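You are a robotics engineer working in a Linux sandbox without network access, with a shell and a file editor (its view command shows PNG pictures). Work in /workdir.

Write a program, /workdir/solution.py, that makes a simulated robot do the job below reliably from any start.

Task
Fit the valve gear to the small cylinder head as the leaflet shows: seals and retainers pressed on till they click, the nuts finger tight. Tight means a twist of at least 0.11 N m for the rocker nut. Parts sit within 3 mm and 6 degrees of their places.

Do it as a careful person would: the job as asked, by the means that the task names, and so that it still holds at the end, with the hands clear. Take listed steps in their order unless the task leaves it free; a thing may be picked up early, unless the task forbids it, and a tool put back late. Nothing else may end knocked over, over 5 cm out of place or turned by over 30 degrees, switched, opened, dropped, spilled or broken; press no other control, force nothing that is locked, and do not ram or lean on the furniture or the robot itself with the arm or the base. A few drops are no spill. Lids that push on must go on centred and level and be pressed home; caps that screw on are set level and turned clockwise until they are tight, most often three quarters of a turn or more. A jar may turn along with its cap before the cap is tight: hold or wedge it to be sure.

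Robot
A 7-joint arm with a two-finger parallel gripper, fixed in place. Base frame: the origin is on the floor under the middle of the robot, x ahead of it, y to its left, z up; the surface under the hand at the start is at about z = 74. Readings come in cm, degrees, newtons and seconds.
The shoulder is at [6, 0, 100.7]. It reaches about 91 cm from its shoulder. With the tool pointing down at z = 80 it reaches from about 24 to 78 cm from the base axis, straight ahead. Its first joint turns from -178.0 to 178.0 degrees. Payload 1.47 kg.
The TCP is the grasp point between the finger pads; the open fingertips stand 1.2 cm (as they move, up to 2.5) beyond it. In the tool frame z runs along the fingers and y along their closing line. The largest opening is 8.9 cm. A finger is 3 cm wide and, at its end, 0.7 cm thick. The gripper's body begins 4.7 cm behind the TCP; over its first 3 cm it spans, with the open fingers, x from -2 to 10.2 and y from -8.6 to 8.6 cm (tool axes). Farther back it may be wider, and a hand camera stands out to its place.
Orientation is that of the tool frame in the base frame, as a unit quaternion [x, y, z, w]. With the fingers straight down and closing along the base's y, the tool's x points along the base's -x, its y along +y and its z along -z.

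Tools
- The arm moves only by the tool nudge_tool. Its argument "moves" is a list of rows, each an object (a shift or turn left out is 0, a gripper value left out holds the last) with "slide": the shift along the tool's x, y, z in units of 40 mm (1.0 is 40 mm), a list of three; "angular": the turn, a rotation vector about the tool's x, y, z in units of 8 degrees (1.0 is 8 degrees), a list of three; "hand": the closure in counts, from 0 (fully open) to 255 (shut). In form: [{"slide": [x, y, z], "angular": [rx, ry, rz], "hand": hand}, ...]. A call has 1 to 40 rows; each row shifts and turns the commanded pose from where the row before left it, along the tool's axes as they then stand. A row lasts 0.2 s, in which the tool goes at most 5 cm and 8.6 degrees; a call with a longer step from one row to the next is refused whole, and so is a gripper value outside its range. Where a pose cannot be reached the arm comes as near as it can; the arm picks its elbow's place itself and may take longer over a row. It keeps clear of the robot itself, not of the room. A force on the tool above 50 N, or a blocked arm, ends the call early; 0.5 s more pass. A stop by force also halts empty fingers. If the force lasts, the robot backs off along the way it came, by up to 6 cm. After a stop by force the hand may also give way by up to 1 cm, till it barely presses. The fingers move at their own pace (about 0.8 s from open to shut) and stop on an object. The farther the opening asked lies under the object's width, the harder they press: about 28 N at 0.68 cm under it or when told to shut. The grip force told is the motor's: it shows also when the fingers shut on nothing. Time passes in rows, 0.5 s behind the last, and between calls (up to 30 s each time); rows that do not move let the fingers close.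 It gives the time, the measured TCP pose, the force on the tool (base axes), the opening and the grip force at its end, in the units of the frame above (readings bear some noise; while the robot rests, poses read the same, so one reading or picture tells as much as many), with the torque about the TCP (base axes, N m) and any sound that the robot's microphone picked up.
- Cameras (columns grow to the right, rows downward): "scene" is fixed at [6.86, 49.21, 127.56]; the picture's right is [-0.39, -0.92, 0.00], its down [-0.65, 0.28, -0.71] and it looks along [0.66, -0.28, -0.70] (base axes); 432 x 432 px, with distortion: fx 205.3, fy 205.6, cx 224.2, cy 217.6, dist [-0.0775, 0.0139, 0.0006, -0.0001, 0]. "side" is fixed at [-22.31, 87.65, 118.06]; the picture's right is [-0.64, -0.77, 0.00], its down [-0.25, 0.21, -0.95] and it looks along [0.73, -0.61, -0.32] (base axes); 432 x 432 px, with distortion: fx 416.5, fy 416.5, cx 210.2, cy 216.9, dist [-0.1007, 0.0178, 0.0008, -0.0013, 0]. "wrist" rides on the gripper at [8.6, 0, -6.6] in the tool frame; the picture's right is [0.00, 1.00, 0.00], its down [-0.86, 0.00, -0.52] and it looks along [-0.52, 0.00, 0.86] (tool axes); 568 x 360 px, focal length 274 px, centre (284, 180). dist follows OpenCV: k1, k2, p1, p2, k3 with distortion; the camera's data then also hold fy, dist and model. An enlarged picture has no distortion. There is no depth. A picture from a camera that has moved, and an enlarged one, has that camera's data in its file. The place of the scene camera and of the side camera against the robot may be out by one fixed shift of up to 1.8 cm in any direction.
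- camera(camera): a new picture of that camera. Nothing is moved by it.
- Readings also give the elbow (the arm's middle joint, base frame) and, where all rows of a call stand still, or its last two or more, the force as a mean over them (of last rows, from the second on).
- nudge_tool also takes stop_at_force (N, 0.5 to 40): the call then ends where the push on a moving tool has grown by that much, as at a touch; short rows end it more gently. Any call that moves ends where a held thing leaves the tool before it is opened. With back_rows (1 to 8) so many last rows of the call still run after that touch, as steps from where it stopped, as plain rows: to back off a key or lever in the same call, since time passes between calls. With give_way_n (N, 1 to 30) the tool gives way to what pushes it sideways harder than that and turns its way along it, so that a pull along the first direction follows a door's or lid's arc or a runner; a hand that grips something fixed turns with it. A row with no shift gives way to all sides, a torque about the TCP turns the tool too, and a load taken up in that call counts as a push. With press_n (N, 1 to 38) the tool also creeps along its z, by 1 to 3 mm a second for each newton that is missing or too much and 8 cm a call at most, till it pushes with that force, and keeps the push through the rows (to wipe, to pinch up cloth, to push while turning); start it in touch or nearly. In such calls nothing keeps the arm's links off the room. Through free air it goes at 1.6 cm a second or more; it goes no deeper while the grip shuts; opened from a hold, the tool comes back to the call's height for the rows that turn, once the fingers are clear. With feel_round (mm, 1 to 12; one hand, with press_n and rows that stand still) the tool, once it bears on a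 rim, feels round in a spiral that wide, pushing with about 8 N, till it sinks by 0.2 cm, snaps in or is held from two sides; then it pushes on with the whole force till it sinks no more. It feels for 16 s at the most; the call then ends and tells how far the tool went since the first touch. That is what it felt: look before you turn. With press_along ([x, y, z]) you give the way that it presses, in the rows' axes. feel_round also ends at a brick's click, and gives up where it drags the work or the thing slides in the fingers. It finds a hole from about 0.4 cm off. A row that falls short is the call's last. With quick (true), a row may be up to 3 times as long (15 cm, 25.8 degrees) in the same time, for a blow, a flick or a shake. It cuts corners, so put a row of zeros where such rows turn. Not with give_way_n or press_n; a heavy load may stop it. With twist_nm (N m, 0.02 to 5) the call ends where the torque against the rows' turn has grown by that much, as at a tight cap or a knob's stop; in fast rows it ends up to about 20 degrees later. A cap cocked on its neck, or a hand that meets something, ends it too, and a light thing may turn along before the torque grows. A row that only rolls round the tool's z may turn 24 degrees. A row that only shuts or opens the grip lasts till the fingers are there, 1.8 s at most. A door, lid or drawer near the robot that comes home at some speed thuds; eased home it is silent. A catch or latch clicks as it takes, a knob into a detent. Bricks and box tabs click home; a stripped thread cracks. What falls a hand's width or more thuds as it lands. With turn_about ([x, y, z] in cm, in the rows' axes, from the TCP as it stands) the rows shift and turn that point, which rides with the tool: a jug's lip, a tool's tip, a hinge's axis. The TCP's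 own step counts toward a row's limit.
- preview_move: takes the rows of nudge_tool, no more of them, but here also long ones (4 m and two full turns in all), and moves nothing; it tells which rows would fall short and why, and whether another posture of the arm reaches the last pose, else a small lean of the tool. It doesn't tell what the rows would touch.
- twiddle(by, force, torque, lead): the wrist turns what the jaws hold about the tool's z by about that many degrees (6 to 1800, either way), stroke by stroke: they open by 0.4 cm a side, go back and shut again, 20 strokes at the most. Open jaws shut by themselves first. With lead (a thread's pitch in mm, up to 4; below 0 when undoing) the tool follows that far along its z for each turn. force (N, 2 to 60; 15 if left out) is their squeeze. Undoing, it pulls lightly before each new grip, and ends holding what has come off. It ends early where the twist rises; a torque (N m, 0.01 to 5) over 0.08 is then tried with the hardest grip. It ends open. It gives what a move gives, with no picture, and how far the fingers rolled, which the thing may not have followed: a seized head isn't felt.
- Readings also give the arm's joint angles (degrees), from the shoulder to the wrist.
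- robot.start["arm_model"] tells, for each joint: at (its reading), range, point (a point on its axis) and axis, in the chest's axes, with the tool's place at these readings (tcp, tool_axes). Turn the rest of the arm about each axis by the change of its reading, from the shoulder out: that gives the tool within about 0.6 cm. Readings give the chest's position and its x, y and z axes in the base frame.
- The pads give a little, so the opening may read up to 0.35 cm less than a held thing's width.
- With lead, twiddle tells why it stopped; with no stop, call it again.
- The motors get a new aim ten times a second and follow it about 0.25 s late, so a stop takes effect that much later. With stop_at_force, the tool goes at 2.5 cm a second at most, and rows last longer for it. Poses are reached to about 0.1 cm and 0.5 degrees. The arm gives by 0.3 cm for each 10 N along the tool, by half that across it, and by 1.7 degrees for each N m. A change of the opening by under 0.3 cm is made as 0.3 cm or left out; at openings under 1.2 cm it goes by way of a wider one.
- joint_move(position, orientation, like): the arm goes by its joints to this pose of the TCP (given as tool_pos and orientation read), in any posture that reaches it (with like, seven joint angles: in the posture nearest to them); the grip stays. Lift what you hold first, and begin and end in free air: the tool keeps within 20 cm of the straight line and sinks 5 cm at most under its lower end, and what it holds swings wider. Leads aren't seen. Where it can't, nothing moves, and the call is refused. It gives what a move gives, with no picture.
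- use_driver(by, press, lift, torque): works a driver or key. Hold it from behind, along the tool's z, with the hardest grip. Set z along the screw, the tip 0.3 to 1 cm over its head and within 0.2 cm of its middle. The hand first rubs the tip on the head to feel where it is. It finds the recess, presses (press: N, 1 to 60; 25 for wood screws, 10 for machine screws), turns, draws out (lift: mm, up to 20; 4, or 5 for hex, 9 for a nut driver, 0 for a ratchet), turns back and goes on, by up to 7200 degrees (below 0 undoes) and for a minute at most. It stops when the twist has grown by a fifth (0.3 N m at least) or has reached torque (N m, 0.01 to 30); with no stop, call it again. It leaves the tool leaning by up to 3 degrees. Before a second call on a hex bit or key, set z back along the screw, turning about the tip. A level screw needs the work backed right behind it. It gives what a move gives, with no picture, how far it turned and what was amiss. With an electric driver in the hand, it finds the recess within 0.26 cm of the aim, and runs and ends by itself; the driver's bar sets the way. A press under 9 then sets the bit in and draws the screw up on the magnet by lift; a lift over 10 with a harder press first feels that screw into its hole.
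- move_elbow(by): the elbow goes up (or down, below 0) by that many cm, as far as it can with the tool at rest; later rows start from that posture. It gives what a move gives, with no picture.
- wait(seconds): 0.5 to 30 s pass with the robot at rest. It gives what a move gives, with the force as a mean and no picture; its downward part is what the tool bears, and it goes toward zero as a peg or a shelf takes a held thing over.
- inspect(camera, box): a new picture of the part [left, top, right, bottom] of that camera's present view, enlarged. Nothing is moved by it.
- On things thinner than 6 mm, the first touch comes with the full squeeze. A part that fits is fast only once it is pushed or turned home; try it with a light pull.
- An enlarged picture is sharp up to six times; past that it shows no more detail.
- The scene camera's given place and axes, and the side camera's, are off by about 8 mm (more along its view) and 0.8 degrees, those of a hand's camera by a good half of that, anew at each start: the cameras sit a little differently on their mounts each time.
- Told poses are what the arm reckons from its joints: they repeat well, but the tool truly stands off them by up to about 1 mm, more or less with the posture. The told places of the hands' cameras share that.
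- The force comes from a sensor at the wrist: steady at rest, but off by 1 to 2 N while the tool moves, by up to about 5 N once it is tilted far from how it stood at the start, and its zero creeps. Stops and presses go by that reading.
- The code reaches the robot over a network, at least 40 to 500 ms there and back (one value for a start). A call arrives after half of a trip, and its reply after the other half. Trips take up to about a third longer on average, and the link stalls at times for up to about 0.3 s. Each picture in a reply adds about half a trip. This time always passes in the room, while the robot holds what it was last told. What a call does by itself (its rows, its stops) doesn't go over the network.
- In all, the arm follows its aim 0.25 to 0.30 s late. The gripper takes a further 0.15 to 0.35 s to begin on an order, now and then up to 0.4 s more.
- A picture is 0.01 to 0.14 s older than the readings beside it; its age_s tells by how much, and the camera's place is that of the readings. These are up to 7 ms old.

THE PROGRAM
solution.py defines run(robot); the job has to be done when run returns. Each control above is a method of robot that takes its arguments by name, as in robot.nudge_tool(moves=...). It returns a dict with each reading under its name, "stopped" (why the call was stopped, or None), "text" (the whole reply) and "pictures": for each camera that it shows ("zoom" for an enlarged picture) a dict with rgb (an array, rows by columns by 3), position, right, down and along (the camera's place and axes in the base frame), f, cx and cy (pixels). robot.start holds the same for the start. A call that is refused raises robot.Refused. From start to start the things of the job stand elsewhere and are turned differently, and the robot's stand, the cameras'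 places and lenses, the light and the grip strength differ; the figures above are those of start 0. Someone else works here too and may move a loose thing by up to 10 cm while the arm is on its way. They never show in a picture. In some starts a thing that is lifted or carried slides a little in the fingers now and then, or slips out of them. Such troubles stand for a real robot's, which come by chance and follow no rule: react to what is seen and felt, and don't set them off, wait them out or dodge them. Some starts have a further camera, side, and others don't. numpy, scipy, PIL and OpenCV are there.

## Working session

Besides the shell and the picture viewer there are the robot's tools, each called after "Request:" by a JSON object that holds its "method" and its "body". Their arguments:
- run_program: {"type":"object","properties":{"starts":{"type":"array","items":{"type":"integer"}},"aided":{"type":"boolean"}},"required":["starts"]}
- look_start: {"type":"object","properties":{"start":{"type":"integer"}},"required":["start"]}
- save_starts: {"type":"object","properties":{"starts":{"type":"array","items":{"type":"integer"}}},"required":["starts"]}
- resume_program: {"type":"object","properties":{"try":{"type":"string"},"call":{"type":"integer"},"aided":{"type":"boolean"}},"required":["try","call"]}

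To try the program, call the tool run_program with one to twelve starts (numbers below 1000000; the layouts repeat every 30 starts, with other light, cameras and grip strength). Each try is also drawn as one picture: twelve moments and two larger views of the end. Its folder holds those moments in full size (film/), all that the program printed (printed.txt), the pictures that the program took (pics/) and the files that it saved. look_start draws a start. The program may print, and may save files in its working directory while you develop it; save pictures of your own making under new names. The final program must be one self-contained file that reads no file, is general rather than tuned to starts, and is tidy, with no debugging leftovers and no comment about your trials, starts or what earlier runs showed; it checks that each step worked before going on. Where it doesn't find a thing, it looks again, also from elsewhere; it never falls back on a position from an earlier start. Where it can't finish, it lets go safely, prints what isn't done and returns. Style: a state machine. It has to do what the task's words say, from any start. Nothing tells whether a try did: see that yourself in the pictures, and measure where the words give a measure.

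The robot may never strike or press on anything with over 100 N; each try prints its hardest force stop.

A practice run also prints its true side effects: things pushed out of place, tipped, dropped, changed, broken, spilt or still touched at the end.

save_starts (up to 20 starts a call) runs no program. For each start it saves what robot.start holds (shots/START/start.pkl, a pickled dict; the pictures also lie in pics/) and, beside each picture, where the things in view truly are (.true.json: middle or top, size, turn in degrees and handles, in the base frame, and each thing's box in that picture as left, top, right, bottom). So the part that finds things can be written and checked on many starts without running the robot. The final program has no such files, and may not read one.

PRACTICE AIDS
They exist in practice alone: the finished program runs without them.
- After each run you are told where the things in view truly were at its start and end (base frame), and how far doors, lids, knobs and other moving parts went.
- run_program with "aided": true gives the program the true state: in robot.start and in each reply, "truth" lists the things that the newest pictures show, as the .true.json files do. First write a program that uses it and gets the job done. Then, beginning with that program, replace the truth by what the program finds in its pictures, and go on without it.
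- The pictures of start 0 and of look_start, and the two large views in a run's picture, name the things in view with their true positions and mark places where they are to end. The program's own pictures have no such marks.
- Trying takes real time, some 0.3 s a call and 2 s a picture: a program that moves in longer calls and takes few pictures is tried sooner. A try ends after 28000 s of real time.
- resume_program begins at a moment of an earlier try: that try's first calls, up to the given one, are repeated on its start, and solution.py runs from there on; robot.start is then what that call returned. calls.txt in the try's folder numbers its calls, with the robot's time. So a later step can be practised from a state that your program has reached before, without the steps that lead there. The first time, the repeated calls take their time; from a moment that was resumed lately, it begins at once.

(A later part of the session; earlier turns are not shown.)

```bash
cd /workdir && cat src/m6_job.py; cat src/dbg.py
```

```text
# ---------------------------------------------------------------------------------------------
# The job
# ---------------------------------------------------------------------------------------------

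STEPS = ([(GREEN_SEAL if port == "EX" else YELLOW_SEAL, station) for station, port in enumerate(PORTS)]
         + list(itertools.product((SPRING, RETAINER, ROCKER, NUT), range(len(STATIONS)))))
SURVEYS = ((-30, 0, 30), (-45, -15, 0, 15, 45))
CLEAR_Z = DECK_Z + STUD_TIP + 7.0
TOUCH_FORCE = 6.0
CLICK_FORCES = (28, 35, 40)
NUT_TORQUE, NUT_LEAD = 0.2, 1.25
SEAT_TOLERANCE = 0.25
MOST_STATES, MOST_SURVEYS = 80, 6


class Setback(Exception):
    """A step did not work out, but the job can go on."""


class Job:
    """A state machine: each state is a method that does one thing and returns the next state."""

    def __init__(self, robot):
        self.robot = robot
        self.arm = Arm(robot)
        self.camera = Camera(robot, self.arm)
        self.shoulder = self.arm.model.shoulder
        self.head = self.scene = None
        self.steps = list(STEPS)
        self.part = self.plan = self.grasp = None
        self.in_the_way = self.tight = self.stale = False
        self.excess = 0.0
        self.visits = Counter()

    def run(self):
        state = self.find_head
        while state:
            state = self.advance(state)

    def advance(self, state):
        """Runs one state. Each part has only so many of them, so the job always comes to an end."""
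        self.visits[state] += 1
        if self.visits.total() > MOST_STATES or self.visits[self.survey] + self.visits[self.find_head] > MOST_SURVEYS:
            return self.give_up("it got no further after many attempts")
        try:
            return state()
        except (Setback, self.robot.Refused) as setback:
            print(f"Setback: {setback}.")
            return self.recover

    # ----- moving and looking

    @property
    def kind(self):
        return self.steps[0][0]

    @property
    def station(self):
        return self.steps[0][1]

    @property
    def goal(self):
        """The station to which the chosen part is to go, or None if it only has to make way."""
        return None if self.in_the_way else self.station

    def planner(self, moving=None):
        return Planner(self.arm.model, self.scene, moving)

    def slipped(self):
        return self.grasp and abs(self.arm.width - self.grasp.width) > 0.3

    def check_hold(self):
        if self.slipped():
            raise Setback(f"the {self.grasp.part.kind.name} has slipped")

    def travel(self, pose, planner):
        """Goes to a pose through free air; False if there is no way to it."""
        arm = self.arm
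        joints = arm.model.solve(pose, margin=EASY_MARGIN)
        joints = arm.model.solve(pose) if joints is None else joints
        points = np.r_[hand_points(arm.width), self.grasp.load if self.grasp else np.zeros((0, 3))]
        for sag in (2.5, 0.6) if joints is not None else ():
            for stop in planner.route(arm.joints, joints, points, sag) or ():
                if not arm.swing(pose if stop is joints else arm.model.forward(stop)[0], stop):
                    break
                self.check_hold()
                if arm.stopped:
                    raise Setback("the arm was stopped on its way")
                if stop is joints:
                    return True
        return False

    def go_above(self, pose, height):
        if not self.travel(pose.shifted(height * UP), self.planner()):
            raise Setback("there is no way to the next place")

    def look_from(self, poses):
        """Goes to the first of these poses that is in free air and within reach."""
        planner = self.planner()
        for pose in poses:
            joints = self.arm.model.solve(pose, margin=10.0)
            if joints is not None and planner.arm_headroom(joints, hand_points(self.arm.width)) > 2.0:
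                if self.travel(pose, planner):
                    return True
        return False

    def look_at(self, point, distance, yaw=None, tilts=(19, 30, 8, 41, 0, 52)):
        outward = bearing(point - self.shoulder)
        yaws = [outward + spin for spin in (0, 50, -50, 100, -100)]
        return self.look_from(looking(point, distance + more, side, tilt) for tilt in tilts for more in (0, 8)
                              for side in ([] if yaw is None else [yaw]) + yaws)

    # ----- states: finding things

    def find_head(self):
        self.arm.rise(max(0.0, 112 - self.arm.pose.p[2]))
        first = bearing(self.arm.pose.p - self.shoulder)
        for side in first + np.array([0, 45, -45, 90, -90]):
            point = np.r_[(self.shoulder + 52 * heading(side))[:2], DECK_Z]
            for _ in range(3):
                if not self.look_at(point, 52, tilts=(27, 35, 43)):
                    break
                view = self.camera.view()
                head = guess_head(view, Pose.level(*point, bearing(point - self.shoulder)), 45, 90)
                if head is None:
                    break
                point, close = head.p, self.camera.view(head.p, 14)
                head = fit_head([close], head)
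                if head is not None and len(find_holes(close, head)[0]) >= 8:
                    self.head = head
                    return self.survey
        return self.give_up("the cylinder head was not found")

    def survey(self):
        """Looks over the whole bench; the first time, it also measures how the camera is mounted."""
        camera, head = self.camera, self.head
        whole, tiles, rolls = [], [], []
        for y in SURVEYS[self.visits[self.survey] % 2 == 0]:
            if self.look_at(head.out([0, y, BENCH_Z - DECK_Z]), 56, head.yaw, (25, 32, 39, 46)):
                whole.append(camera.view())
                tiles += [camera.view(head.out([x, y, BENCH_Z - DECK_Z]), 15) for x in (-12, 12)]
        if self.look_at(head.out([18, 0, BENCH_Z - DECK_Z]), 62, head.yaw, (44, 52, 36)):
            whole.append(camera.view())
        for point in head.out(box([9], (-8, 8), [BENCH_Z - DECK_Z])) if self.visits[self.survey] > 1 else ():
            if self.look_at(point, 36, head.yaw):
                tiles.append(camera.view(point, 11))
        for yaw in head.yaw + np.array([-120, 0, 120]) if self.scene is None else ():
            above = np.r_[head.p[:2], 105.0]
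            if self.look_from(Pose(above + out * heading(yaw), hand_axes(yaw, tilt))
                              for out, tilt in ((3, 0), (0, 10), (-3, 20))):
                rolls.append(camera.view())
        of_head = whole + rolls + [view for view in tiles if view.shows(head.out(HOLES)).all()]
        head = fit_head(of_head, head, calibrate=bool(rolls)) if whole else None
        if head is None:
            return self.find_head
        scene = Scene(head, whole[len(whole) // 2 - 1])
        scene.find_furniture(whole)
        if self.scene:
            scene.stacks, scene.parts = self.scene.stacks, self.scene.parts
        self.head, self.scene, self.stale = head, scene, False
        for view in tiles:
            scene.update(view)
        return self.choose

    def choose(self):
        """Chooses the nearest part that is, or on a closer look may be, of the kind that is due."""
        if not self.steps:
            return self.check_rockers
        parts = [part for part in self.scene.parts
                 if part.kind is self.kind or part.kind.colour == self.kind.colour and not part.sure]
        if not parts:
            return self.survey if self.visits[self.survey] < 4 else self.give_up(f"no {self.kind.name} was found")
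        self.part, self.in_the_way = min(parts, key=lambda part: (
            part.tries + 3 * (part.kind is not self.kind), flat(part.frame.p - self.arm.pose.p))), False
        return self.examine

    def examine(self):
        """Looks closely at the chosen part and plans what to do with it."""
        scene, part = self.scene, self.part
        if self.stale:
            return self.survey
        if not self.look_at(part.middle, 30, bearing(part.middle - self.shoulder) + wrap(50 * part.tries, 150)):
            part.tries += 1
            return self.choose
        view = self.camera.view(part.middle, 7)
        if self.visits[self.survey] < 2 and scene.trays_moved(view):
            return self.survey
        near = [seen for seen, _ in scene.update(view) if seen.distance(part) < 2.0]
        if not near:
            scene.parts = [other for other in scene.parts if other is not part]
            return self.look_round
        part = self.part = min(near, key=part.distance)
        part.sure = True
        if part.kind is not self.kind and not self.in_the_way:
            return self.choose
        self.plan = self.planner(part).plan(part, self.goal)
        if self.plan:
            return self.pick
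        part.tries += 1
        scene.misses.clear()
        others = [other for other in scene.parts if other is not part and flat(other.frame.p - part.frame.p) < 9]
        if self.in_the_way or not others:
            return self.choose
        self.part = min(others, key=lambda other: flat(other.frame.p - part.frame.p) + 3 * other.tries)
        self.in_the_way = True
        return self.examine

    def look_round(self):
        """Takes in the surroundings of a part that was not as expected."""
        if self.look_at(self.part.middle, 42):
            self.scene.update(self.camera.view(self.part.middle, 14))
        return self.choose

    # ----- states: picking up and setting down

    def pick(self):
        arm, part, grasp = self.arm, self.part, self.plan.grasp
        part.tries += 1
        arm.grip(grasp.opening)
        self.go_above(grasp.pose, HOVER)
        if grasp.tilt == 0 and not self.centre_on(grasp):
            return self.look_round
        arm.slide(grasp.pose.shifted(HOVER * UP))
        self.scene.misses.append(grasp.pose)
        if not arm.slide(grasp.pose, 0.5, stop_at_force=TOUCH_FORCE):
            if arm.pose.p[2] > grasp.pose.p[2] + 0.25:
                arm.slide(grasp.pose.shifted(HOVER * UP))
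                return self.look_round
            arm.rise(0.15)
        arm.grip(0)
        if not (1.0 < arm.width < grasp.opening - 0.4 if self.plan.release else abs(arm.width - grasp.width) < 0.3):
            arm.grip(grasp.opening)
            arm.rise(HOVER)
            return self.look_round
        grasp.width = arm.width
        self.take(grasp)
        self.scene.parts.remove(part)
        arm.rise(HOVER)
        self.check_hold()
        self.scene.misses.pop()
        return self.set_down if self.plan.release else self.bring

    def centre_on(self, grasp):
        """Corrects a grasp by a picture from just above it; False if the part isn't as expected."""
        part = grasp.part
        view = self.camera.view(part.middle, 2 + np.ptp(part.kind.hull, axis=0).max() / 2)
        for seen, outline in self.scene.detect(view):
            if seen.distance(part) < 0.7:
                if self.plan.release:
                    return True
                if seen.kind is not part.kind or seen.stance is not part.stance:
                    return False
                grasp.pose = grasp.pose.shifted((fit_part(part, [outline]).pose.p - part.pose.p) * [1, 1, 0])
                return True
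        return False

    def set_down(self):
        """Puts the held part on a spot of the bench that is seen to be free, turned as planned."""
        arm, grasp, pose = self.arm, self.grasp, self.plan.release
        for _ in range(3):
            self.go_above(pose, HOVER)
            spot = grasp.landing(pose).frame.p
            self.scene.update(self.camera.view(spot, 6))
            planner = self.planner()
            if planner.has_room(grasp, pose):
                break
            pose = planner.release(grasp, self.plan.tilt, planner.free_spots(spot), self.goal) or pose
        else:
            raise Setback("there is no room to set the part down")
        self.check_hold()
        arm.slide(pose, 0.5, stop_at_force=TOUCH_FORCE)
        self.let_go()
        arm.rise(HOVER)
        self.part, self.in_the_way = grasp.landing(pose), False
        self.scene.parts.append(self.part)
        return self.examine

    def put_back(self):
        """Plans to set the held part down as it is, so that it can be taken afresh."""
        planner, grasp = self.planner(), self.grasp
        spots = planner.free_spots(self.arm.pose.p)
        first = (self.visits[self.put_back] - 1) % max(len(spots), 1)
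        self.plan = Plan(grasp, planner.release(grasp, grasp.tilt, spots[first:] + spots[:first], self.goal), grasp.tilt)
        return self.set_down if self.plan.release else self.give_up("there is no room to set a part down")

    def take(self, grasp):
        self.grasp, self.scene.load = grasp, grasp.load

    def let_go(self):
        self.arm.grip(self.grasp.opening)
        self.grasp = self.scene.load = None

    # ----- states: fitting

    def seated(self, above=0.0):
        return seated(self.plan.grasp, self.head, self.station).shifted(above * UP)

    def bring(self):
        """Carries the part to its post and measures both the head and the part in the fingers."""
        kind, seat, grasp = self.kind, self.kind.seat, self.grasp
        self.go_above(self.seated(), seat.hover)
        if not self.arm.slide(self.seated(seat.tip + 1.0 - seat.z), 0.5, stop_at_force=TOUCH_FORCE):
            raise Setback("something is in the way above the post")
        view = self.camera.view()
        self.check_hold()
        head = fit_head([view], self.head)
        if head is None:
            self.stale = True
            raise Setback("the head is not where it was")
        self.head = head
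        if kind.rims:
            expected = view.tool @ grasp.held
            pose, strength = find_top(self.camera.view(expected.out(UP * kind.height), 2.0), expected, kind, 0.5)
            if strength > 1.8 and norm(pose.p - expected.p) < 0.2:
                grasp.held = view.tool.inverse() @ pose
            elif self.visits[self.put_back] < 2:
                self.arm.rise(4.0)
                return self.put_back
        return self.thread

    def thread(self):
        """Lowers the part over its post, feeling round where it catches."""
        arm, seat = self.arm, self.kind.seat
        above, end = self.seated(seat.tip + 0.6 - seat.z), self.seated(seat.waits)
        arm.heard = ""
        arm.slide(above)
        for attempt in range(4):
            if attempt:
                arm.feel_round(1 + attempt)
                arm.rise(0.4)
                arm.settle()
            arm.rise(end.p[2] - 0.15 - arm.aim.p[2], step=0.3, stop_at_force=TOUCH_FORCE)
            short = arm.pose.p[2] - end.p[2]
            if self.kind is NUT and short < 0.13 and not self.slipped():
                return self.tighten
            if self.kind is not NUT and short < (0.6 if attempt else 0.13) or self.slipped():
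                self.let_go()
                return self.feel_seat
        arm.rise(above.p[2] + 4.0 - arm.aim.p[2])
        self.check_hold()
        return self.put_back

    def tighten(self):
        """Runs the nut down until the wrist feels the full twist."""
        self.grasp = self.scene.load = None
        for _ in range(6):
            self.arm.twiddle(by=720, force=15, torque=NUT_TORQUE, lead=NUT_LEAD)
            self.tight = "torque asked" in self.arm.stopped
            if self.tight:
                break
        return self.feel_seat

    def feel_seat(self):
        """Sets the fingertips on the part to feel how high it sits, and presses it home if it is to click."""
        arm, kind, seat = self.arm, self.kind, self.kind.seat
        top = self.head.out([seat.x, STATIONS[self.station], seat.z + kind.height + tip_reach(seat.gap)])
        above = Pose(top + (seat.waits + 0.8) * UP, self.seated().R)
        arm.rise(above.p[2] - arm.aim.p[2])
        arm.settle(tolerance=0.0)
        arm.slide(above)
        arm.grip(seat.gap)
        arm.rise(top[2] - 0.5 - arm.aim.p[2], step=0.15, stop_at_force=TOUCH_FORCE)
        self.excess = arm.pose.p[2] - top[2]
        for force in CLICK_FORCES if seat.clicks and -SEAT_TOLERANCE < self.excess < 0.7 else ():
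            if "snap" not in arm.heard:
                arm.rise(-2.8, step=0.08, stop_at_force=force)
        arm.rise(2.5)
        arm.grip(self.plan.grasp.opening)
        arm.rise(CLEAR_Z - arm.aim.p[2])
        arm.settle()
        if self.excess <= -SEAT_TOLERANCE:
            raise Setback(f"the {kind.name} is not on its post")
        if "snap" in arm.heard if seat.clicks else self.excess < SEAT_TOLERANCE and (self.tight or kind is not NUT):
            return self.tick_off
        return self.take_off

    def take_off(self):
        """Tries a part that doesn't seem home with a light pull; if it comes, it goes back to the bench."""
        arm, kind, grasp = self.arm, self.kind, self.plan.grasp
        arm.slide(self.seated(max(self.excess, 0.0)), 0.5, stop_at_force=TOUCH_FORCE)
        for _ in range(3 if kind is NUT else 0):
            if arm.pose.p[2] < self.seated(kind.seat.waits + 0.15).p[2]:
                arm.twiddle(by=-1080, force=15, lead=-NUT_LEAD)
        arm.grip(0)
        self.take(grasp)
        self.check_hold()
        fast = not arm.rise(1.0, step=0.1, stop_at_force=7)
        if fast:
            self.let_go()
        arm.rise(CLEAR_Z - arm.aim.p[2])
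        self.check_hold()
        if not fast:
            return self.put_back
        if kind.seat.clicks and self.excess < SEAT_TOLERANCE:
            return self.tick_off
        return self.give_up(f"a {kind.name} is stuck on its post")

    def tick_off(self):
        kind, station = self.steps.pop(0)
        self.scene.stacks[station].append(kind)
        self.scene.misses.clear()
        self.visits.clear()
        if kind is ROCKER and not self.straighten(station, 3.0):
            return self.give_up("a rocker arm does not point at its valve")
        return self.choose

    def straighten(self, station, tolerance):
        """Turns a rocker arm on its stud until it points at the valve; False if it doesn't."""
        arm, seat = self.arm, ROCKER.seat
        width = ROCKER.stances[0].grips[0].width
        place = Pose.level(*self.head.out([seat.x, STATIONS[station], seat.z]), self.head.yaw)
        for side in (0, 0, 50, -50, 0):
            rocker = Part(ROCKER, ROCKER.stances[0], place)
            if not self.look_at(rocker.middle, 24, self.head.yaw + side):
                continue
            rocker = self.scene.measure(self.camera.view(rocker.middle, 6), rocker)
            if rocker is None:
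                continue
            if abs(wrap(rocker.frame.yaw - self.head.yaw)) < tolerance:
                return True
            pose = Pose(place.p + (seat.lift + tip_reach(width)) * UP, hand_axes(rocker.frame.yaw))
            arm.grip(width + SPARE_OPENING)
            self.go_above(pose, seat.hover)
            if arm.slide(pose, 0.5, stop_at_force=TOUCH_FORCE):
                arm.grip(0)
                arm.slide(Pose(pose.p, hand_axes(self.head.yaw)), twist_nm=0.3)
                arm.grip(width + SPARE_OPENING)
            arm.rise(seat.hover)
        return False

    # ----- states: ending

    def check_rockers(self):
        if not all([self.straighten(station, 4.5) for station in range(len(STATIONS))]):
            return self.give_up("a rocker arm does not point at its valve")
        print("The valve gear is fitted.")
        return None

    def recover(self):
        """Gets the hand clear; then sets down what it still holds, or else looks at everything again."""
        arm = self.arm
        arm.note(self.robot.wait(seconds=1.0))
        if self.grasp and arm.width < 0.5:
            self.let_go()
        elif self.grasp:
            self.grasp.width = arm.width
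        arm.aim = arm.pose
        arm.rise(np.clip(CLEAR_Z + 1.0 - arm.pose.p[2], 1.0, 12.0), step=0.5, stop_at_force=15)
        arm.settle()
        return self.put_back if self.grasp else self.survey if self.head else self.find_head

    def give_up(self, reason):
        """Sets down what is held and tells what isn't done."""
        if self.grasp:
            self.arm.rise(BENCH_Z - self.arm.aim.p[2], step=0.8, stop_at_force=TOUCH_FORCE)
            self.let_go()
            self.arm.rise(HOVER)
        left = ", ".join(f"{kind.name} {station + 1}" for kind, station in self.steps)
        print(f"Stopped, as {reason}." + (f" Not done: {left}." if left else ""))
        return None


def run(robot):
    Job(robot).run()


# ======== DEV ONLY ========
import pickle as _pk, time as _tm, traceback as _tb
np.set_printoptions(suppress=True, linewidth=200, precision=2)
_log = None
def L(*a):
    print(*a, file=_log, flush=True)
def _name(st): return getattr(st, '__name__', str(st))
_J = {}
def _hf(p):
    j = _J['j']
    return np.round(j.head.within(p), 2) if j.head is not None else np.round(p, 2)
def _desc(p): return f"{p.kind.name}/{p.stance.name} at{np.round(_J['j'].scene.bench.within(p.frame.p),2)} yaw{p.frame.yaw:.0f} mf{p.misfit:.2f} tr{p.tries}"
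class _Spy:
    def __init__(s, robot): s.r = robot; s.start = robot.start; s.Refused = robot.Refused; s.n = 0; s.pics = 0; s.truth = []
    def __getattr__(s, name):
        def call(**k):
            try: r = getattr(s.r, name)(**k)
            except s.r.Refused as e:
                L('    REFUSED', name, str(e)[:200], np.round(k.get('like', 0)), 'from', _J['j'].arm.joints); raise
            s.n += 1
            if 'truth' in r and r.get('pictures'): s.truth = r['truth']
            if name in ('camera', 'inspect'): s.pics += 1; return r
            opts = {a: b for a, b in k.items() if a not in ('moves', 'position', 'orientation', 'like')}
            if name == 'nudge_tool' and 'hand' in k['moves'][0]: opts['hand'] = round(8.88 * (1 - k['moves'][0]['hand'] / 255), 2)
            ex = {a: r[a] for a in ('heard', 'fingers rolled', 'the tool went since the first touch') if r.get(a) is not None}
            if r.get('stopped'): ex['stop'] = r['stopped'][:110]
            if name == 'joint_move': ex['dq'] = int(np.abs(np.array(r['joint angles']) - k['like']).max())
            if name != 'wait' or ex: L(f"    c{s.n} t{r['time']} {name[:5]}{opts or ''} p{_hf(np.array(r['tool_pos']))} w{r['width']} F{r['ft_force']} {ex or ''}")
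            return r
        return call
_view0 = Camera.view
def _view(self, point=None, half=0.0):
    v = _view0(self, point, half); n = self.robot.pics
    L(f"    pic{n} half{half:.1f}")
    _pk.dump(dict(rgb=cv2.imencode('.png', v.rgb)[1], f=v.f, c=v.centre, tool=(v.tool.p, v.tool.R), width=v.width, error=v.error.copy(), truth=self.robot.truth, state=_J.get('state')), open(f'v{n:03d}.pkl', 'wb'))
    return v
Camera.view = _view
_top0 = find_top
def find_top(view, pose, kind, reach):
    p, st = _top0(view, pose, kind, reach); L(f"    find_top {kind.name} shift(tool){view.tool.R.T @ (p.p - pose.p)} strength {st:.2f}"); return p, st
_fh0 = fit_head
def fit_head(views, head, calibrate=False):
    h = _fh0(views, head, calibrate)
    L('    fit_head', None if h is None else (h.p.round(2), round(h.yaw, 2), 'shift', head.within(h.p).round(2), [len(find_holes(v, h)[0]) for v in views]), views[0].error if calibrate else ''); return h
_up0 = Scene.update
def _up(self, view):
    f = _up0(self, view)
    if _J.get('state') != 'survey': L('    sees', '; '.join(_desc(p) for p, _ in f))
    return f
Scene.update = _up
_me0 = Scene.measure
def _me(self, view, part):
    r = _me0(self, view, part); L('    measure', r and (_desc(r), round(wrap(r.frame.yaw - self.head.yaw), 1))); return r
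Scene.measure = _me
def _dump(job):
    sc = job.scene
    d = lambda p: (p.kind.name, p.kind.stances.index(p.stance), p.frame.p, p.frame.yaw, p.misfit, 25 * p.sure, p.tries)
    return dict(head=(job.head.p, job.head.yaw), colour=sc.bench_colour, front=sc.front, sides=sc.sides, trays={k: d(v) for k, v in sc.trays.items()}, leaflet=sc.leaflet and d(sc.leaflet), parts=[d(p) for p in sc.parts], stacks=[[k.name for k in st] for st in sc.stacks], error=job.camera.error.copy(), slants=job.camera.slants, left=len(job.steps), joints=job.arm.joints)
_print = print
def print(*a, **k):
    _print(*a, **k)
    if 'file' not in k and _log: _print('  SETBACK' if 'Setback' in str(a[0]) else '  PRINT', *a, file=_log, flush=True)
TIME_CAP, CALL_CAP = 3300, 1700
def run(robot):
    global _log
    _log = open('log.txt', 'w'); spy = _Spy(robot); job = _J['j'] = Job(spy)
    state = job.find_head; dumps = []
    if 'PREPARE' in globals(): state = PREPARE(job) or state
    t_first = robot.start['time']
    while state:
        if job.arm.reply['time'] - t_first > TIME_CAP or spy.n > CALL_CAP: print('DEV CAP reached'); break
        _J['state'] = was = _name(state); t0 = _tm.process_time()
        L(f"== {was} c{spy.n} step{20 - len(job.steps)} visits{job.visits.total()}")
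        if job.scene and was in ('examine', 'bring', 'recover', 'set_down'):
            dumps.append((spy.n, spy.pics, _dump(job))); _pk.dump(dumps, open('scenes.pkl', 'wb'))
            if was == 'examine': L('    part', _desc(job.part))
        try:
            state = job.advance(state)
            if was == 'survey' and job.scene:
                sc = job.scene
                L('    scene', sc.front, sc.sides, [_desc(t) for t in sc.trays.values()], sc.leaflet and _desc(sc.leaflet), [sum(p.kind is k for p in sc.parts) for k in KINDS])
            if _name(state) == 'pick':
                g = job.plan.grasp; rel = job.plan.release
                L(f"    plan tilt{g.tilt} yaw{wrap(g.yaw - bearing(g.pose.p - job.shoulder)):.0f} r{flat(g.pose.p - job.shoulder):.0f} w{g.width} {g.part.stance.name} op{g.opening:.1f} held{g.held.p}", rel and f"-> {_hf(rel.p)} tilt{np.degrees(np.arcsin(rel.R[2, 0])):.0f}")
        except Exception:
            L(_tb.format_exc()); raise
        if _tm.process_time() - t0 > 6: L(f'    cpu {_tm.process_time() - t0:.1f}')
        if 'STOP' in globals() and STOP(job, state): break
    L('END', len(job.steps)); _print('END left', len(job.steps), 'calls', spy.n, 'pics', spy.pics, 't', job.arm.reply['time'])
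```

Request:
{"method": "run_program", "body": {"starts": [20,1,10,25,3,13], "aided": true}}

```text
start 20: the program ran to its end; ended at 160 s after 108 calls; force stops 0; side effects: none; picture: runs/025_start20/film.png
truly, at the start (base frame, cm): checking spring middle [34.3, 41.4, 77.0], turned 152.0 degrees; rocker arm middle [49.9, 19.8, 74.8], turned -61.0 degrees; checking spring middle [46.3, 67.6, 76.2], turned 35.0 degrees; rocker arm middle [86.0, 25.0, 74.8], turned -15.0 degrees; checking spring middle [31.7, 61.7, 76.2], turned 40.0 degrees; rocker arm middle [68.2, -1.6, 74.8], turned -97.0 degrees; checking spring middle [56.8, 13.0, 76.2], turned -41.0 degrees; rocker arm middle [85.1, -13.5, 74.8], turned 151.0 degrees; stem seal middle [52.2, 15.3, 74.7], turned 115.0 degrees; spring retainer middle [34.6, 50.3, 75.8], turned -45.0 degrees; rocker nut middle [77.8, 7.2, 75.6], turned -10.0 degrees; stem seal middle [44.7, 26.0, 74.7], turned 31.0 degrees; spring retainer middle [38.4, 46.4, 75.8], turned -45.0 degrees; rocker nut middle [82.4, -3.3, 75.6], turned 164.0 degrees; stem seal middle [30.2, 57.0, 74.7], turned 31.0 degrees; spring retainer middle [42.2, 42.6, 75.8], turned -45.0 degrees
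truly, at the end (base frame, cm): checking spring middle [34.3, 41.4, 77.0], turned 152.0 degrees; rocker arm middle [49.9, 19.8, 74.8], turned -61.0 degrees; checking spring middle [46.3, 67.6, 76.2], turned 35.0 degrees; rocker arm middle [22.6, 54.0, 74.8], turned -6.0 degrees; checking spring middle [31.7, 61.7, 76.2], turned 40.0 degrees; rocker arm middle [68.2, -1.6, 74.8], turned -97.0 degrees; checking spring middle [56.8, 13.0, 76.2], turned -41.0 degrees; rocker arm middle [89.1, -12.4, 74.8], turned 171.0 degrees; stem seal middle [52.2, 15.3, 74.7], turned 115.0 degrees; spring retainer middle [34.6, 50.3, 75.8], turned -45.0 degrees; rocker nut middle [77.8, 7.2, 75.6], turned -1.0 degrees; stem seal middle [44.7, 26.0, 74.7], turned 31.0 degrees; spring retainer middle [38.4, 46.4, 75.8], turned -45.0 degrees; rocker nut middle [38.0, 66.8, 74.8], turned -127.0 degrees; stem seal middle [30.2, 57.0, 74.7], turned 31.0 degrees; spring retainer middle [42.2, 42.6, 75.8], turned -45.0 degrees
target [ 13.96 -17.7   -0.  ] gone 2
target [-15.06 -44.89  -0.  ] gone 2
target [ -9.06 -35.55   0.8 ] gone 2
END left 20 calls 106 pics 26 t 159.5

start 1: the program ran to its end; ended at 287 s after 211 calls; force stops 0; side effects: none; picture: runs/025_start1/film.png
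truly, at the start (base frame, cm): checking spring middle [51.2, 37.3, 76.2], turned 161.0 degrees; rocker arm middle [82.6, 11.3, 74.8], turned 3.0 degrees; checking spring middle [38.8, 52.6, 76.2], turned -14.0 degrees; rocker arm middle [84.6, 1.3, 74.8], turned 101.0 degrees; checking spring middle [30.8, 48.6, 76.2], turned -133.0 degrees; rocker arm middle [78.1, -7.8, 75.6], turned -43.0 degrees; checking spring middle [38.6, 10.2, 76.2], turned 130.0 degrees; rocker arm middle [84.3, -21.5, 74.8], turned 151.0 degrees; stem seal middle [32.1, 14.1, 74.7], turned -96.0 degrees; spring retainer middle [27.5, 36.1, 75.8], turned -45.0 degrees; rocker nut middle [52.1, 0.4, 74.8], turned 152.0 degrees; stem seal middle [27.1, 15.2, 74.7], turned 52.0 degrees; spring retainer middle [31.3, 32.3, 75.8], turned -45.0 degrees; rocker nut middle [45.9, -2.0, 74.8], turned 68.0 degrees; spring retainer middle [35.1, 28.5, 75.8], turned -45.0 degrees; rocker nut middle [48.1, 2.9, 74.8], turned -67.0 degrees
truly, at the end (base frame, cm): checking spring middle [51.2, 37.3, 76.2], turned 161.0 degrees; rocker arm middle [57.7, 31.3, 74.8], turned -137.0 degrees; checking spring middle [38.8, 52.6, 76.2], turned -14.0 degrees; rocker arm middle [80.1, -0.3, 74.8], turned 24.0 degrees; checking spring middle [30.8, 48.6, 76.2], turned -133.0 degrees; rocker arm middle [78.1, -7.8, 75.6], turned -43.0 degrees; checking spring middle [38.6, 10.2, 76.2], turned 130.0 degrees; rocker arm middle [45.0, 44.1, 74.8], turned -132.0 degrees; stem seal middle [32.1, 14.1, 74.7], turned -96.0 degrees; spring retainer middle [27.5, 36.1, 75.8], turned -45.0 degrees; rocker nut middle [52.1, 0.4, 74.8], turned 152.0 degrees; stem seal middle [27.1, 15.2, 74.7], turned 52.0 degrees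; spring retainer middle [31.3, 32.3, 75.8], turned -45.0 degrees; rocker nut middle [45.9, -2.0, 74.8], turned 68.0 degrees; spring retainer middle [35.1, 28.5, 75.8], turned -45.0 degrees; rocker nut middle [48.1, 2.9, 74.8], turned -67.0 degrees
target [ -6.33 -45.06  -0.  ] gone 2
Setback: the rocker arm has slipped.
target [ 10.16 -28.56  -0.  ] gone 2
Setback: the rocker arm has slipped.
target [ 16.8  -19.93  -0.  ] gone 3
Setback: the nut has slipped.
target [-18.07 -44.97  -0.  ] gone 3
END left 20 calls 211 pics 57 t 287.1

start 10: the program ran to its end; ended at 177 s after 123 calls; force stops 0; side effects: twin nut3 on the floor; picture: runs/025_start10/film.png
truly, at the start (base frame, cm): checking spring middle [47.6, 48.3, 75.3], turned 144.0 degrees; rocker arm middle [88.2, -5.1, 74.8], turned -167.0 degrees; checking spring middle [35.9, 20.7, 76.2], turned 167.0 degrees; rocker arm middle [64.6, -19.3, 74.8], turned 40.0 degrees; checking spring middle [36.2, 11.9, 76.2], turned -112.0 degrees; rocker arm middle [80.8, -0.4, 75.2], turned -61.0 degrees; checking spring middle [53.1, -1.9, 76.2], turned 167.0 degrees; rocker arm middle [75.2, -8.1, 75.6], turned -10.0 degrees; stem seal middle [46.2, 5.7, 74.7], turned 105.0 degrees; spring retainer middle [40.1, 36.6, 75.8], turned -39.0 degrees; rocker nut middle [61.3, -6.9, 74.8], turned 38.0 degrees; stem seal middle [49.0, 22.4, 75.5], turned -92.0 degrees; spring retainer middle [44.3, 33.2, 75.8], turned -39.0 degrees; rocker nut middle [71.3, -25.0, 74.8], turned 98.0 degrees; stem seal middle [43.7, 15.3, 74.7], turned -113.0 degrees; spring retainer middle [48.5, 29.7, 75.8], turned -39.0 degrees
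truly, at the end (base frame, cm): checking spring middle [47.6, 48.3, 75.3], turned 144.0 degrees; rocker arm middle [67.8, 24.2, 74.8], turned 111.0 degrees; checking spring middle [35.9, 20.7, 76.2], turned 167.0 degrees; rocker arm middle [64.6, -19.3, 74.8], turned 40.0 degrees; checking spring middle [36.2, 11.9, 76.2], turned -112.0 degrees; rocker arm middle [33.7, 46.5, 74.8], turned -19.0 degrees; checking spring middle [53.1, -1.9, 76.2], turned 167.0 degrees; rocker arm middle [75.2, -8.1, 75.6], turned -10.0 degrees; stem seal middle [46.2, 5.7, 74.7], turned 105.0 degrees; spring retainer middle [40.1, 36.6, 75.8], turned -39.0 degrees; rocker nut middle [61.3, -6.9, 74.8], turned 38.0 degrees; stem seal middle [49.0, 22.4, 75.5], turned -92.0 degrees; spring retainer middle [44.3, 33.2, 75.8], turned -39.0 degrees; rocker nut middle [71.3, -25.0, 74.8], turned 98.0 degrees; stem seal middle [43.7, 15.3, 74.7], turned -113.0 degrees; spring retainer middle [48.5, 29.7, 75.8], turned -39.0 degrees
target [  8.43 -26.51   0.  ] gone 2
target [ -5.27 -28.51   0.8 ] gone 2
target [  7.59 -17.62  -0.01] gone 2
target [ -5.9  -24.83   0.8 ] gone 2
END left 20 calls 123 pics 28 t 177.2

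start 25: the program ran to its end; ended at 202 s after 116 calls; force stops 0; side effects: none; picture: runs/025_start25/film.png
truly, at the start (base frame, cm): checking spring middle [19.1, 79.5, 76.2], turned -162.0 degrees; rocker arm middle [68.6, 24.3, 75.2], turned -39.0 degrees; checking spring middle [29.6, 30.6, 76.2], turned 30.0 degrees; rocker arm middle [63.2, 13.3, 75.6], turned -147.0 degrees; checking spring middle [24.3, 41.2, 76.2], turned 123.0 degrees; rocker arm middle [78.4, 11.6, 74.8], turned -93.0 degrees; checking spring middle [3.3, 64.1, 76.2], turned 150.0 degrees; rocker arm middle [42.0, 18.2, 74.8], turned -134.0 degrees; stem seal middle [7.8, 51.6, 74.7], turned -141.0 degrees; spring retainer middle [13.4, 64.4, 75.8], turned -45.0 degrees; rocker nut middle [46.8, 13.2, 74.8], turned 88.0 degrees; stem seal middle [32.4, 34.8, 74.7], turned -82.0 degrees; spring retainer middle [17.2, 60.6, 75.8], turned -45.0 degrees; rocker nut middle [68.5, 15.3, 75.6], turned 8.0 degrees; spring retainer middle [21.0, 56.8, 75.8], turned -45.0 degrees; rocker nut middle [75.4, 33.3, 74.8], turned 94.0 degrees
truly, at the end (base frame, cm): checking spring middle [19.1, 79.5, 76.2], turned -162.0 degrees; rocker arm middle [73.2, 29.9, 74.8], turned -65.0 degrees; checking spring middle [29.6, 30.6, 76.2], turned 30.0 degrees; rocker arm middle [63.2, 13.3, 75.6], turned -147.0 degrees; checking spring middle [24.3, 41.2, 76.2], turned 123.0 degrees; rocker arm middle [73.3, 7.2, 74.8], turned -84.0 degrees; checking spring middle [3.3, 64.1, 76.2], turned 150.0 degrees; rocker arm middle [42.0, 18.2, 74.8], turned -134.0 degrees; stem seal middle [7.8, 51.6, 74.7], turned -141.0 degrees; spring retainer middle [13.4, 64.4, 75.8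], turned -45.0 degrees; rocker nut middle [46.8, 13.2, 74.8], turned 88.0 degrees; stem seal middle [32.4, 34.8, 74.7], turned -82.0 degrees; spring retainer middle [17.2, 60.6, 75.8], turned -45.0 degrees; rocker nut middle [5.6, 72.3, 74.8], turned 40.0 degrees; stem seal middle [29.8, 65.7, 74.7], turned 110.0 degrees; spring retainer middle [21.0, 56.8, 75.8], turned -45.0 degrees
target [ 16.81 -29.84  -0.  ] gone 2
target [  4.04 -47.68  -0.01] gone 2
target [  6.43 -31.19  -0.01] gone 2
target [ -0.82 -37.65   0.8 ] gone 2
END left 20 calls 116 pics 28 t 201.3

start 3: the program ran to its end; ended at 175 s after 117 calls; force stops 0; side effects: none; picture: runs/025_start3/film.png
truly, at the start (base frame, cm): checking spring middle [57.8, 6.0, 77.0], turned 40.0 degrees; rocker arm middle [70.6, -45.0, 75.3], turned -113.0 degrees; checking spring middle [46.3, 14.3, 77.0], turned 78.0 degrees; rocker arm middle [43.0, -45.8, 74.8], turned -129.0 degrees; checking spring middle [48.3, -13.7, 76.2], turned -99.0 degrees; rocker arm middle [41.8, -29.2, 74.8], turned 174.0 degrees; checking spring middle [48.6, 25.4, 76.2], turned -73.0 degrees; rocker arm middle [55.9, -57.1, 75.6], turned 167.0 degrees; stem seal middle [45.7, -6.4, 74.7], turned -111.0 degrees; spring retainer middle [52.7, 17.5, 75.8], turned -88.0 degrees; rocker nut middle [65.6, -50.9, 75.6], turned 129.0 degrees; stem seal middle [73.1, 1.6, 74.7], turned -135.0 degrees; spring retainer middle [52.9, 12.1, 75.8], turned -88.0 degrees; rocker nut middle [64.0, -54.3, 75.6], turned -90.0 degrees; stem seal middle [66.9, 11.3, 74.7], turned 164.0 degrees; spring retainer middle [53.2, 6.7, 75.8], turned -88.0 degrees
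truly, at the end (base frame, cm): checking spring middle [57.8, 6.0, 77.0], turned 40.0 degrees; rocker arm middle [56.8, 29.2, 74.8], turned -57.0 degrees; checking spring middle [46.3, 14.3, 77.0], turned 78.0 degrees; rocker arm middle [43.0, -45.8, 74.8], turned -129.0 degrees; checking spring middle [48.3, -13.7, 76.2], turned -99.0 degrees; rocker arm middle [41.8, -29.2, 74.8], turned 174.0 degrees; checking spring middle [48.6, 25.4, 76.2], turned -73.0 degrees; rocker arm middle [73.0, -24.7, 74.8], turned -110.0 degrees; stem seal middle [45.7, -6.4, 74.7], turned -111.0 degrees; spring retainer middle [52.7, 17.5, 75.8], turned -88.0 degrees; rocker nut middle [73.1, -14.7, 74.8], turned -158.0 degrees; stem seal middle [73.1, 1.6, 74.7], turned -135.0 degrees; spring retainer middle [52.9, 12.1, 75.8], turned -88.0 degrees; rocker nut middle [47.1, -20.7, 74.8], turned -36.0 degrees; stem seal middle [66.9, 11.3, 74.7], turned 164.0 degrees; spring retainer middle [53.2, 6.7, 75.8], turned -88.0 degrees
target [  4.03 -34.28   0.8 ] gone 2
target [ 11.28 -25.2   -0.01] gone 2
target [  5.57 -30.84   0.8 ] gone 2
target [ -4.25 -37.73   0.8 ] gone 2
END left 20 calls 117 pics 27 t 175.3

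start 13: the program ran to its end; ended at 203 s after 120 calls; force stops 0; side effects: none; picture: runs/025_start13/film.png
truly, at the start (base frame, cm): checking spring middle [34.4, 36.3, 77.0], turned 36.0 degrees; rocker arm middle [75.6, -2.8, 75.0], turned -75.0 degrees; checking spring middle [29.1, 63.9, 76.2], turned -45.0 degrees; rocker arm middle [91.8, -8.4, 74.8], turned 109.0 degrees; checking spring middle [25.0, 45.5, 77.0], turned 75.0 degrees; rocker arm middle [76.4, 19.7, 75.6], turned 157.0 degrees; checking spring middle [49.6, 57.9, 76.2], turned 56.0 degrees; rocker arm middle [83.9, 13.8, 75.6], turned 8.0 degrees; stem seal middle [15.7, 50.2, 74.7], turned 9.0 degrees; spring retainer middle [27.5, 50.3, 75.8], turned -45.0 degrees; rocker nut middle [67.5, 4.3, 74.8], turned -48.0 degrees; stem seal middle [41.6, 26.5, 74.7], turned 123.0 degrees; spring retainer middle [31.3, 46.5, 75.8], turned -45.0 degrees; rocker nut middle [77.3, 12.2, 75.6], turned -145.0 degrees; stem seal middle [36.6, 22.5, 74.7], turned -111.0 degrees; spring retainer middle [35.2, 42.6, 75.8], turned -45.0 degrees
truly, at the end (base frame, cm): checking spring middle [34.4, 36.3, 77.0], turned 36.0 degrees; rocker arm middle [75.6, -2.8, 75.0], turned -75.0 degrees; checking spring middle [29.1, 63.9, 76.2], turned -45.0 degrees; rocker arm middle [59.5, 7.4, 74.8], turned 97.0 degrees; checking spring middle [25.0, 45.5, 77.0], turned 75.0 degrees; rocker arm middle [40.7, 62.5, 74.8], turned -119.0 degrees; checking spring middle [49.6, 57.9, 76.2], turned 56.0 degrees; rocker arm middle [50.8, 49.7, 74.8], turned 48.0 degrees; stem seal middle [15.7, 50.2, 74.7], turned 9.0 degrees; spring retainer middle [27.5, 50.3, 75.8], turned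 -45.0 degrees; rocker nut middle [67.5, 4.3, 74.8], turned -48.0 degrees; stem seal middle [41.6, 26.5, 74.7], turned 123.0 degrees; spring retainer middle [31.3, 46.5, 75.8], turned -45.0 degrees; rocker nut middle [77.3, 12.2, 75.6], turned -145.0 degrees; stem seal middle [36.6, 22.5, 74.7], turned -111.0 degrees; spring retainer middle [35.2, 42.6, 75.8], turned -45.0 degrees
target [ -1.61 -50.61  -0.  ] gone 2
target [  4.06 -37.2    0.8 ] gone 2
target [  9.48 -29.01   0.79] gone 2
target [  7.32 -20.28   0.79] gone 2
END left 20 calls 120 pics 29 t 202.9
```

```bash
cd /workdir && cut -c1-260 runs/025_start10/log.txt | sed -n '28,200p'
```

```text
    pic15 half0.0
    fit_head (array([63.61,  7.02, 80.54]), 44.99, 'shift', array([ 0.13, -0.11,  0.44]), [8, 12, 12, 12, 11, 12, 11, 12]) [-0.06 -0.14 -0.31 -0.17  0.25 -0.07]
    scene -21.0 (np.float64(-60.8), np.float64(60.80000000000001)) ['tray/up at[ -5.14 -28.09   0.01] yaw45 mf0.16 tr0', 'tray/up at[ 5.06 29.57 -0.39] yaw51 mf0.12 tr0'] leaflet/up at[20.77 -7.39  0.  ] yaw25 mf0.08 tr0 [2, 2, 4, 4, 4, 4]
== choose c40 step0 visits2
== examine c40 step0 visits3
    part rocker arm/up at[  8.43 -26.51   0.  ] yaw-77 mf0.03 tr0
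    c41 t49.7 joint p[  4.56 -22.09  15.21] w8.89 F[0.2, -0.1, 0.4] {'dq': 2}
    pic16 half7.0
    sees rocker arm/up at[  8.47 -26.51   0.01] yaw-77 mf0.04 tr0; rocker arm/up at[  7.59 -17.57  -0.  ] yaw27 mf0.04 tr0
    plan tilt35 yaw16 r82 w7.4 up op8.7 held[-1.35  0.67  2.23] -> [15.15  9.33 -3.93] tilt35
== pick c43 step0 visits4
    c44 t52.1 nudge{'hand': 8.7} p[  4.58 -22.07  15.24] w8.89 F[0.4, -0.3, 0.5] 
    c45 t53.6 joint p[  8.72 -25.86   5.1 ] w8.89 F[-0.3, 0.3, 1.0] {'dq': 0}
    c46 t54.4 nudge p[  8.65 -25.88   5.09] w8.89 F[0.2, 0.6, 0.9] 
    c47 t58.6 nudge{'stop_at_force': 6.0} p[  8.67 -25.88  -3.95] w8.89 F[-0.2, 0.5, 1.5] 
    c48 t60.6 nudge{'hand': 0.0} p[  8.66 -25.89  -3.92] w7.49 F[-0.2, 0.7, 0.8] 
    c49 t62.6 nudge p[  8.65 -25.85   4.96] w7.49 F[0.1, 0.8, 0.4] 
== set_down c49 step0 visits5
    c50 t64.8 joint p[16.32 -4.66  1.36] w7.49 F[-0.3, -0.2, 0.1] {'dq': 0}
    c51 t67.2 joint p[15.1   9.33  4.98] w7.49 F[-0.4, -0.7, -0.3] {'dq': 0}
    pic17 half6.0
    sees 
    c54 t72.8 nudge{'stop_at_force': 6.0} p[15.18  9.34 -3.9 ] w7.49 F[-1.1, -0.8, 2.8] 
    c55 t74.0 nudge{'hand': 8.7} p[15.17  9.34 -4.03] w8.7 F[-0.5, -0.9, 0.0] 
    c56 t75.4 nudge p[15.14  9.33  5.04] w8.7 F[-0.3, -0.4, 0.4] 
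== examine c56 step0 visits6
    part rocker arm/up at[14.46  9.44  0.  ] yaw-159 mfinf tr0
    c57 t78.4 joint p[ 9.04 11.8  15.2 ] w8.7 F[0.3, 0.4, 0.6] {'dq': 1}
    pic18 half7.0
    sees rocker arm/up at[14.51  9.5   0.01] yaw-159 mf0.03 tr0
== choose c59 step0 visits7
  PRINT target [  8.43 -26.51   0.  ] gone 2
== examine c59 step0 visits0
    part nut/side at[ -5.27 -28.51   0.8 ] yaw-10 mf0.13 tr0
    c60 t82.1 joint p[ -8.3  -23.39  16.02] w8.7 F[0.0, 0.1, 0.5] {'dq': 0}
    pic19 half7.0
    sees nut/side at[ -5.24 -28.54   0.8 ] yaw-10 mf0.06 tr0; nut/side at[ -5.8  -24.85   0.8 ] yaw50 mf0.06 tr0; nut/side at[-17.29 -27.99  -0.  ] yaw16 mf0.03 tr0
    plan tilt20 yaw3 r75 w1.85 side op3.2 held[-0.98  0.    2.  ] -> [-5.73 48.96 -3.53] tilt20
== pick c62 step0 visits1
    c63 t86.3 nudge{'hand': 3.15} p[ -8.41 -23.48  16.  ] w3.2 F[0.5, -0.2, 0.6] 
    c64 t87.5 joint p[ -5.72 -27.92   6.38] w3.2 F[-0.1, -0.1, 0.9] {'dq': 0}
    c65 t88.3 nudge p[ -5.67 -27.93   6.28] w3.2 F[0.0, -0.3, 0.7] 
    c66 t92.5 nudge{'stop_at_force': 6.0} p[ -5.67 -27.9   -2.72] w3.2 F[0.3, 0.4, 0.5] 
    c67 t94.0 nudge{'hand': 0.0} p[ -5.67 -27.89  -2.72] w1.83 F[0.3, 0.3, 0.6] 
    c68 t95.3 nudge p[ -5.67 -27.92   6.24] w1.83 F[0.2, 0.1, 0.5] 
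== set_down c68 step0 visits2
    c69 t97.8 joint p[12.16 14.84  8.51] w1.83 F[-0.1, 0.4, 0.5] {'dq': 1}
    c70 t100.3 joint p[-5.68 48.9   5.47] w1.83 F[0.4, 0.4, 0.5] {'dq': 2}
    pic20 half6.0
    sees 
    c73 t103.4 nudge{'stop_at_force': 6.0} p[-5.63 48.91  2.15] w0.0 F[0.1, 0.6, 0.6] {'stop': 'stopped in row 7: the held thing left the tool; the commanded pose is now the measured one'}
    c74 t105.6 nudge{'hand': 3.15} p[-5.72 48.99  2.15] w3.2 F[0.5, 0.8, 0.6] {'heard': 'thud'}
    c75 t106.8 nudge p[-5.81 49.02 11.11] w3.2 F[0.3, 1.1, 1.4] 
== examine c75 step0 visits3
    part nut/side at[-5.  49.2  0. ] yaw63 mfinf tr0
    c76 t108.0 joint p[-10.62  47.37  15.21] w3.2 F[0.7, 0.7, 0.9] {'dq': 1}
    pic21 half7.0
    sees 
== look_round c78 step0 visits4
    c79 t110.5 joint p[-10.64  47.39  27.2 ] w3.2 F[0.3, 0.4, 0.6] {'dq': 1}
    pic22 half14.0
    sees retainer/up at[ 4.27 37.54  1.26] yaw0 mf0.08 tr0; retainer/up at[ 4.78 32.17  1.26] yaw0 mf0.10 tr0; spring/up at[-9.91 29.31 -0.01] yaw0 mf0.07 tr0
== choose c81 step0 visits5
  PRINT target [ -5.27 -28.51   0.8 ] gone 2
== examine c81 step0 visits0
    part rocker arm/up at[  7.59 -17.57  -0.  ] yaw27 mf0.04 tr0
    c82 t113.4 joint p[ 6.93 23.12 26.24] w3.2 F[0.3, 0.2, 0.5] {'dq': 1}
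    c83 t114.9 joint p[  3.38 -13.43  15.12] w3.2 F[-0.1, 0.7, 0.8] {'dq': 0}
    pic23 half7.0
    sees rocker arm/up at[  7.56 -17.52   0.02] yaw27 mf0.07 tr0; rocker arm/up at[ -1.98 -18.53   0.79] yaw79 mf0.07 tr0
    plan tilt10 yaw7 r75 w2.15 up op4.7 held[-0.14  0.    3.05] -> [ 7.19 49.25 -3.51] tilt10
== pick c85 step0 visits1
    c86 t117.8 nudge{'hand': 4.72} p[  3.44 -13.43  15.16] w4.68 F[0.3, 0.3, 0.7] 
    c87 t119.3 joint p[  7.27 -17.24   5.49] w4.68 F[-0.1, 0.1, 0.1] {'dq': 1}
    c88 t120.2 nudge p[  7.27 -17.28   5.55] w4.68 F[0.0, 0.0, 0.4] 
    c89 t124.4 nudge{'stop_at_force': 6.0} p[  7.18 -17.29  -3.52] w4.68 F[0.1, 0.0, 0.5] 
    c90 t125.8 nudge{'hand': 0.0} p[  7.21 -17.23  -3.45] w2.11 F[0.2, 0.3, 0.6] 
    c91 t127.9 nudge p[  7.21 -17.24   5.39] w2.11 F[0.3, 0.2, 0.4] 
== set_down c91 step0 visits2
    c92 t129.4 joint p[19.36 18.25  6.46] w2.11 F[0.6, 0.3, 0.4] {'dq': 0}
    c93 t131.8 joint p[ 7.23 49.17  5.46] w2.11 F[0.9, -0.2, 0.4] {'dq': 0}
    pic24 half6.0
    sees 
    c96 t138.1 nudge{'stop_at_force': 6.0} p[ 7.12 49.2  -3.48] w2.11 F[0.5, 0.2, -0.3] 
    c97 t139.5 nudge{'hand': 4.72} p[ 7.12 49.2  -3.48] w4.72 F[0.6, 0.2, 0.2] 
    c98 t140.7 nudge p[ 7.09 49.22  5.46] w4.72 F[0.3, -0.2, -0.1] 
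== examine c98 step0 visits3
    part rocker arm/up at[ 7.57 49.34  0.  ] yaw59 mfinf tr0
    c99 t142.0 joint p[ 1.88 47.89 15.26] w4.72 F[0.7, 1.3, 1.2] {'dq': 2}
    pic25 half7.0
    sees rocker arm/up at[ 7.38 49.33  0.01] yaw71 mf0.04 tr0
== choose c101 step0 visits4
  PRINT target [  7.59 -17.62  -0.01] gone 2
== examine c101 step0 visits0
    part nut/side at[ -5.8  -24.85   0.8 ] yaw50 mf0.06 tr0
    c102 t144.9 joint p[ 8.7  14.54 16.65] w4.72 F[0.5, 0.1, 1.0] {'dq': 0}
    c103 t146.4 joint p[ -9.09 -19.95  15.99] w4.72 F[0.1, 0.0, 0.6] {'dq': 0}
    pic26 half7.0
    sees rocker arm/up at[ -1.95 -18.49   0.81] yaw80 mf0.03 tr0; nut/side at[ -5.84 -24.8    0.79] yaw49 mf0.06 tr0; nut/side at[-17.29 -27.99  -0.  ] yaw16 mf0.03 tr0
    plan tilt20 yaw-29 r72 w2.0 side op3.3 held[-0.04  1.    2.34] -> [-5.73 48.96 -3.53] tilt20
== pick c105 step0 visits1
    c106 t149.4 nudge{'hand': 3.3} p[ -9.03 -19.91  16.  ] w3.31 F[0.0, 0.0, 0.5] 
    c107 t151.0 joint p[ -5.89 -24.02   6.23] w3.31 F[-0.2, -0.2, 0.3] {'dq': 0}
    c108 t151.8 nudge p[ -5.91 -24.04   6.3 ] w3.31 F[0.1, -0.5, 0.3] 
    c109 t156.1 nudge{'stop_at_force': 6.0} p[ -5.88 -24.03  -2.67] w3.31 F[-0.2, -0.3, 0.5] 
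    c110 t157.3 nudge{'hand': 0.0} p[ -5.89 -24.01  -2.72] w1.99 F[-0.3, -0.2, 0.5] 
    c111 t158.7 nudge p[ -5.86 -24.07   6.31] w1.99 F[0.2, -0.1, 0.2] 
== set_down c111 step0 visits2
    c112 t159.8 joint p[ -5.89 -24.1   14.44] w1.99 F[0.2, -0.1, -0.1] {'dq': 1}
    c113 t162.2 joint p[ 9.62 16.3  17.94] w1.99 F[0.1, 1.0, 0.3] {'dq': 1}
    c114 t164.5 joint p[-5.71 48.93 14.48] w1.99 F[0.8, 0.8, 0.2] {'dq': 1}
    c115 t166.5 joint p[-5.74 48.97  5.52] w1.99 F[0.7, 1.0, 0.4] {'dq': 2}
    pic27 half6.0
    sees 
    c118 t172.0 nudge{'stop_at_force': 6.0} p[-5.65 48.98 -3.46] w1.99 F[0.8, 0.8, 0.7] 
    c119 t173.2 nudge{'hand': 3.3} p[-5.65 48.98 -3.46] w3.35 F[0.7, 0.6, 0.6] 
    c120 t174.6 nudge p[-5.73 48.97  5.54] w3.35 F[0.4, 0.5, 1.0] 
== examine c120 step0 visits3
    part nut/side at[-5.  49.2  0. ] yaw153 mfinf tr0
    c121 t176.1 joint p[-10.61  47.39  15.28] w3.35 F[0.7, 0.8, 0.7] {'dq': 1}
    pic28 half7.0
    sees nut/side at[-4.98 49.2  -0.01] yaw-26 mf0.07 tr0
== choose c123 step0 visits4
  PRINT target [ -5.9  -24.83   0.8 ] gone 2
END 20
```

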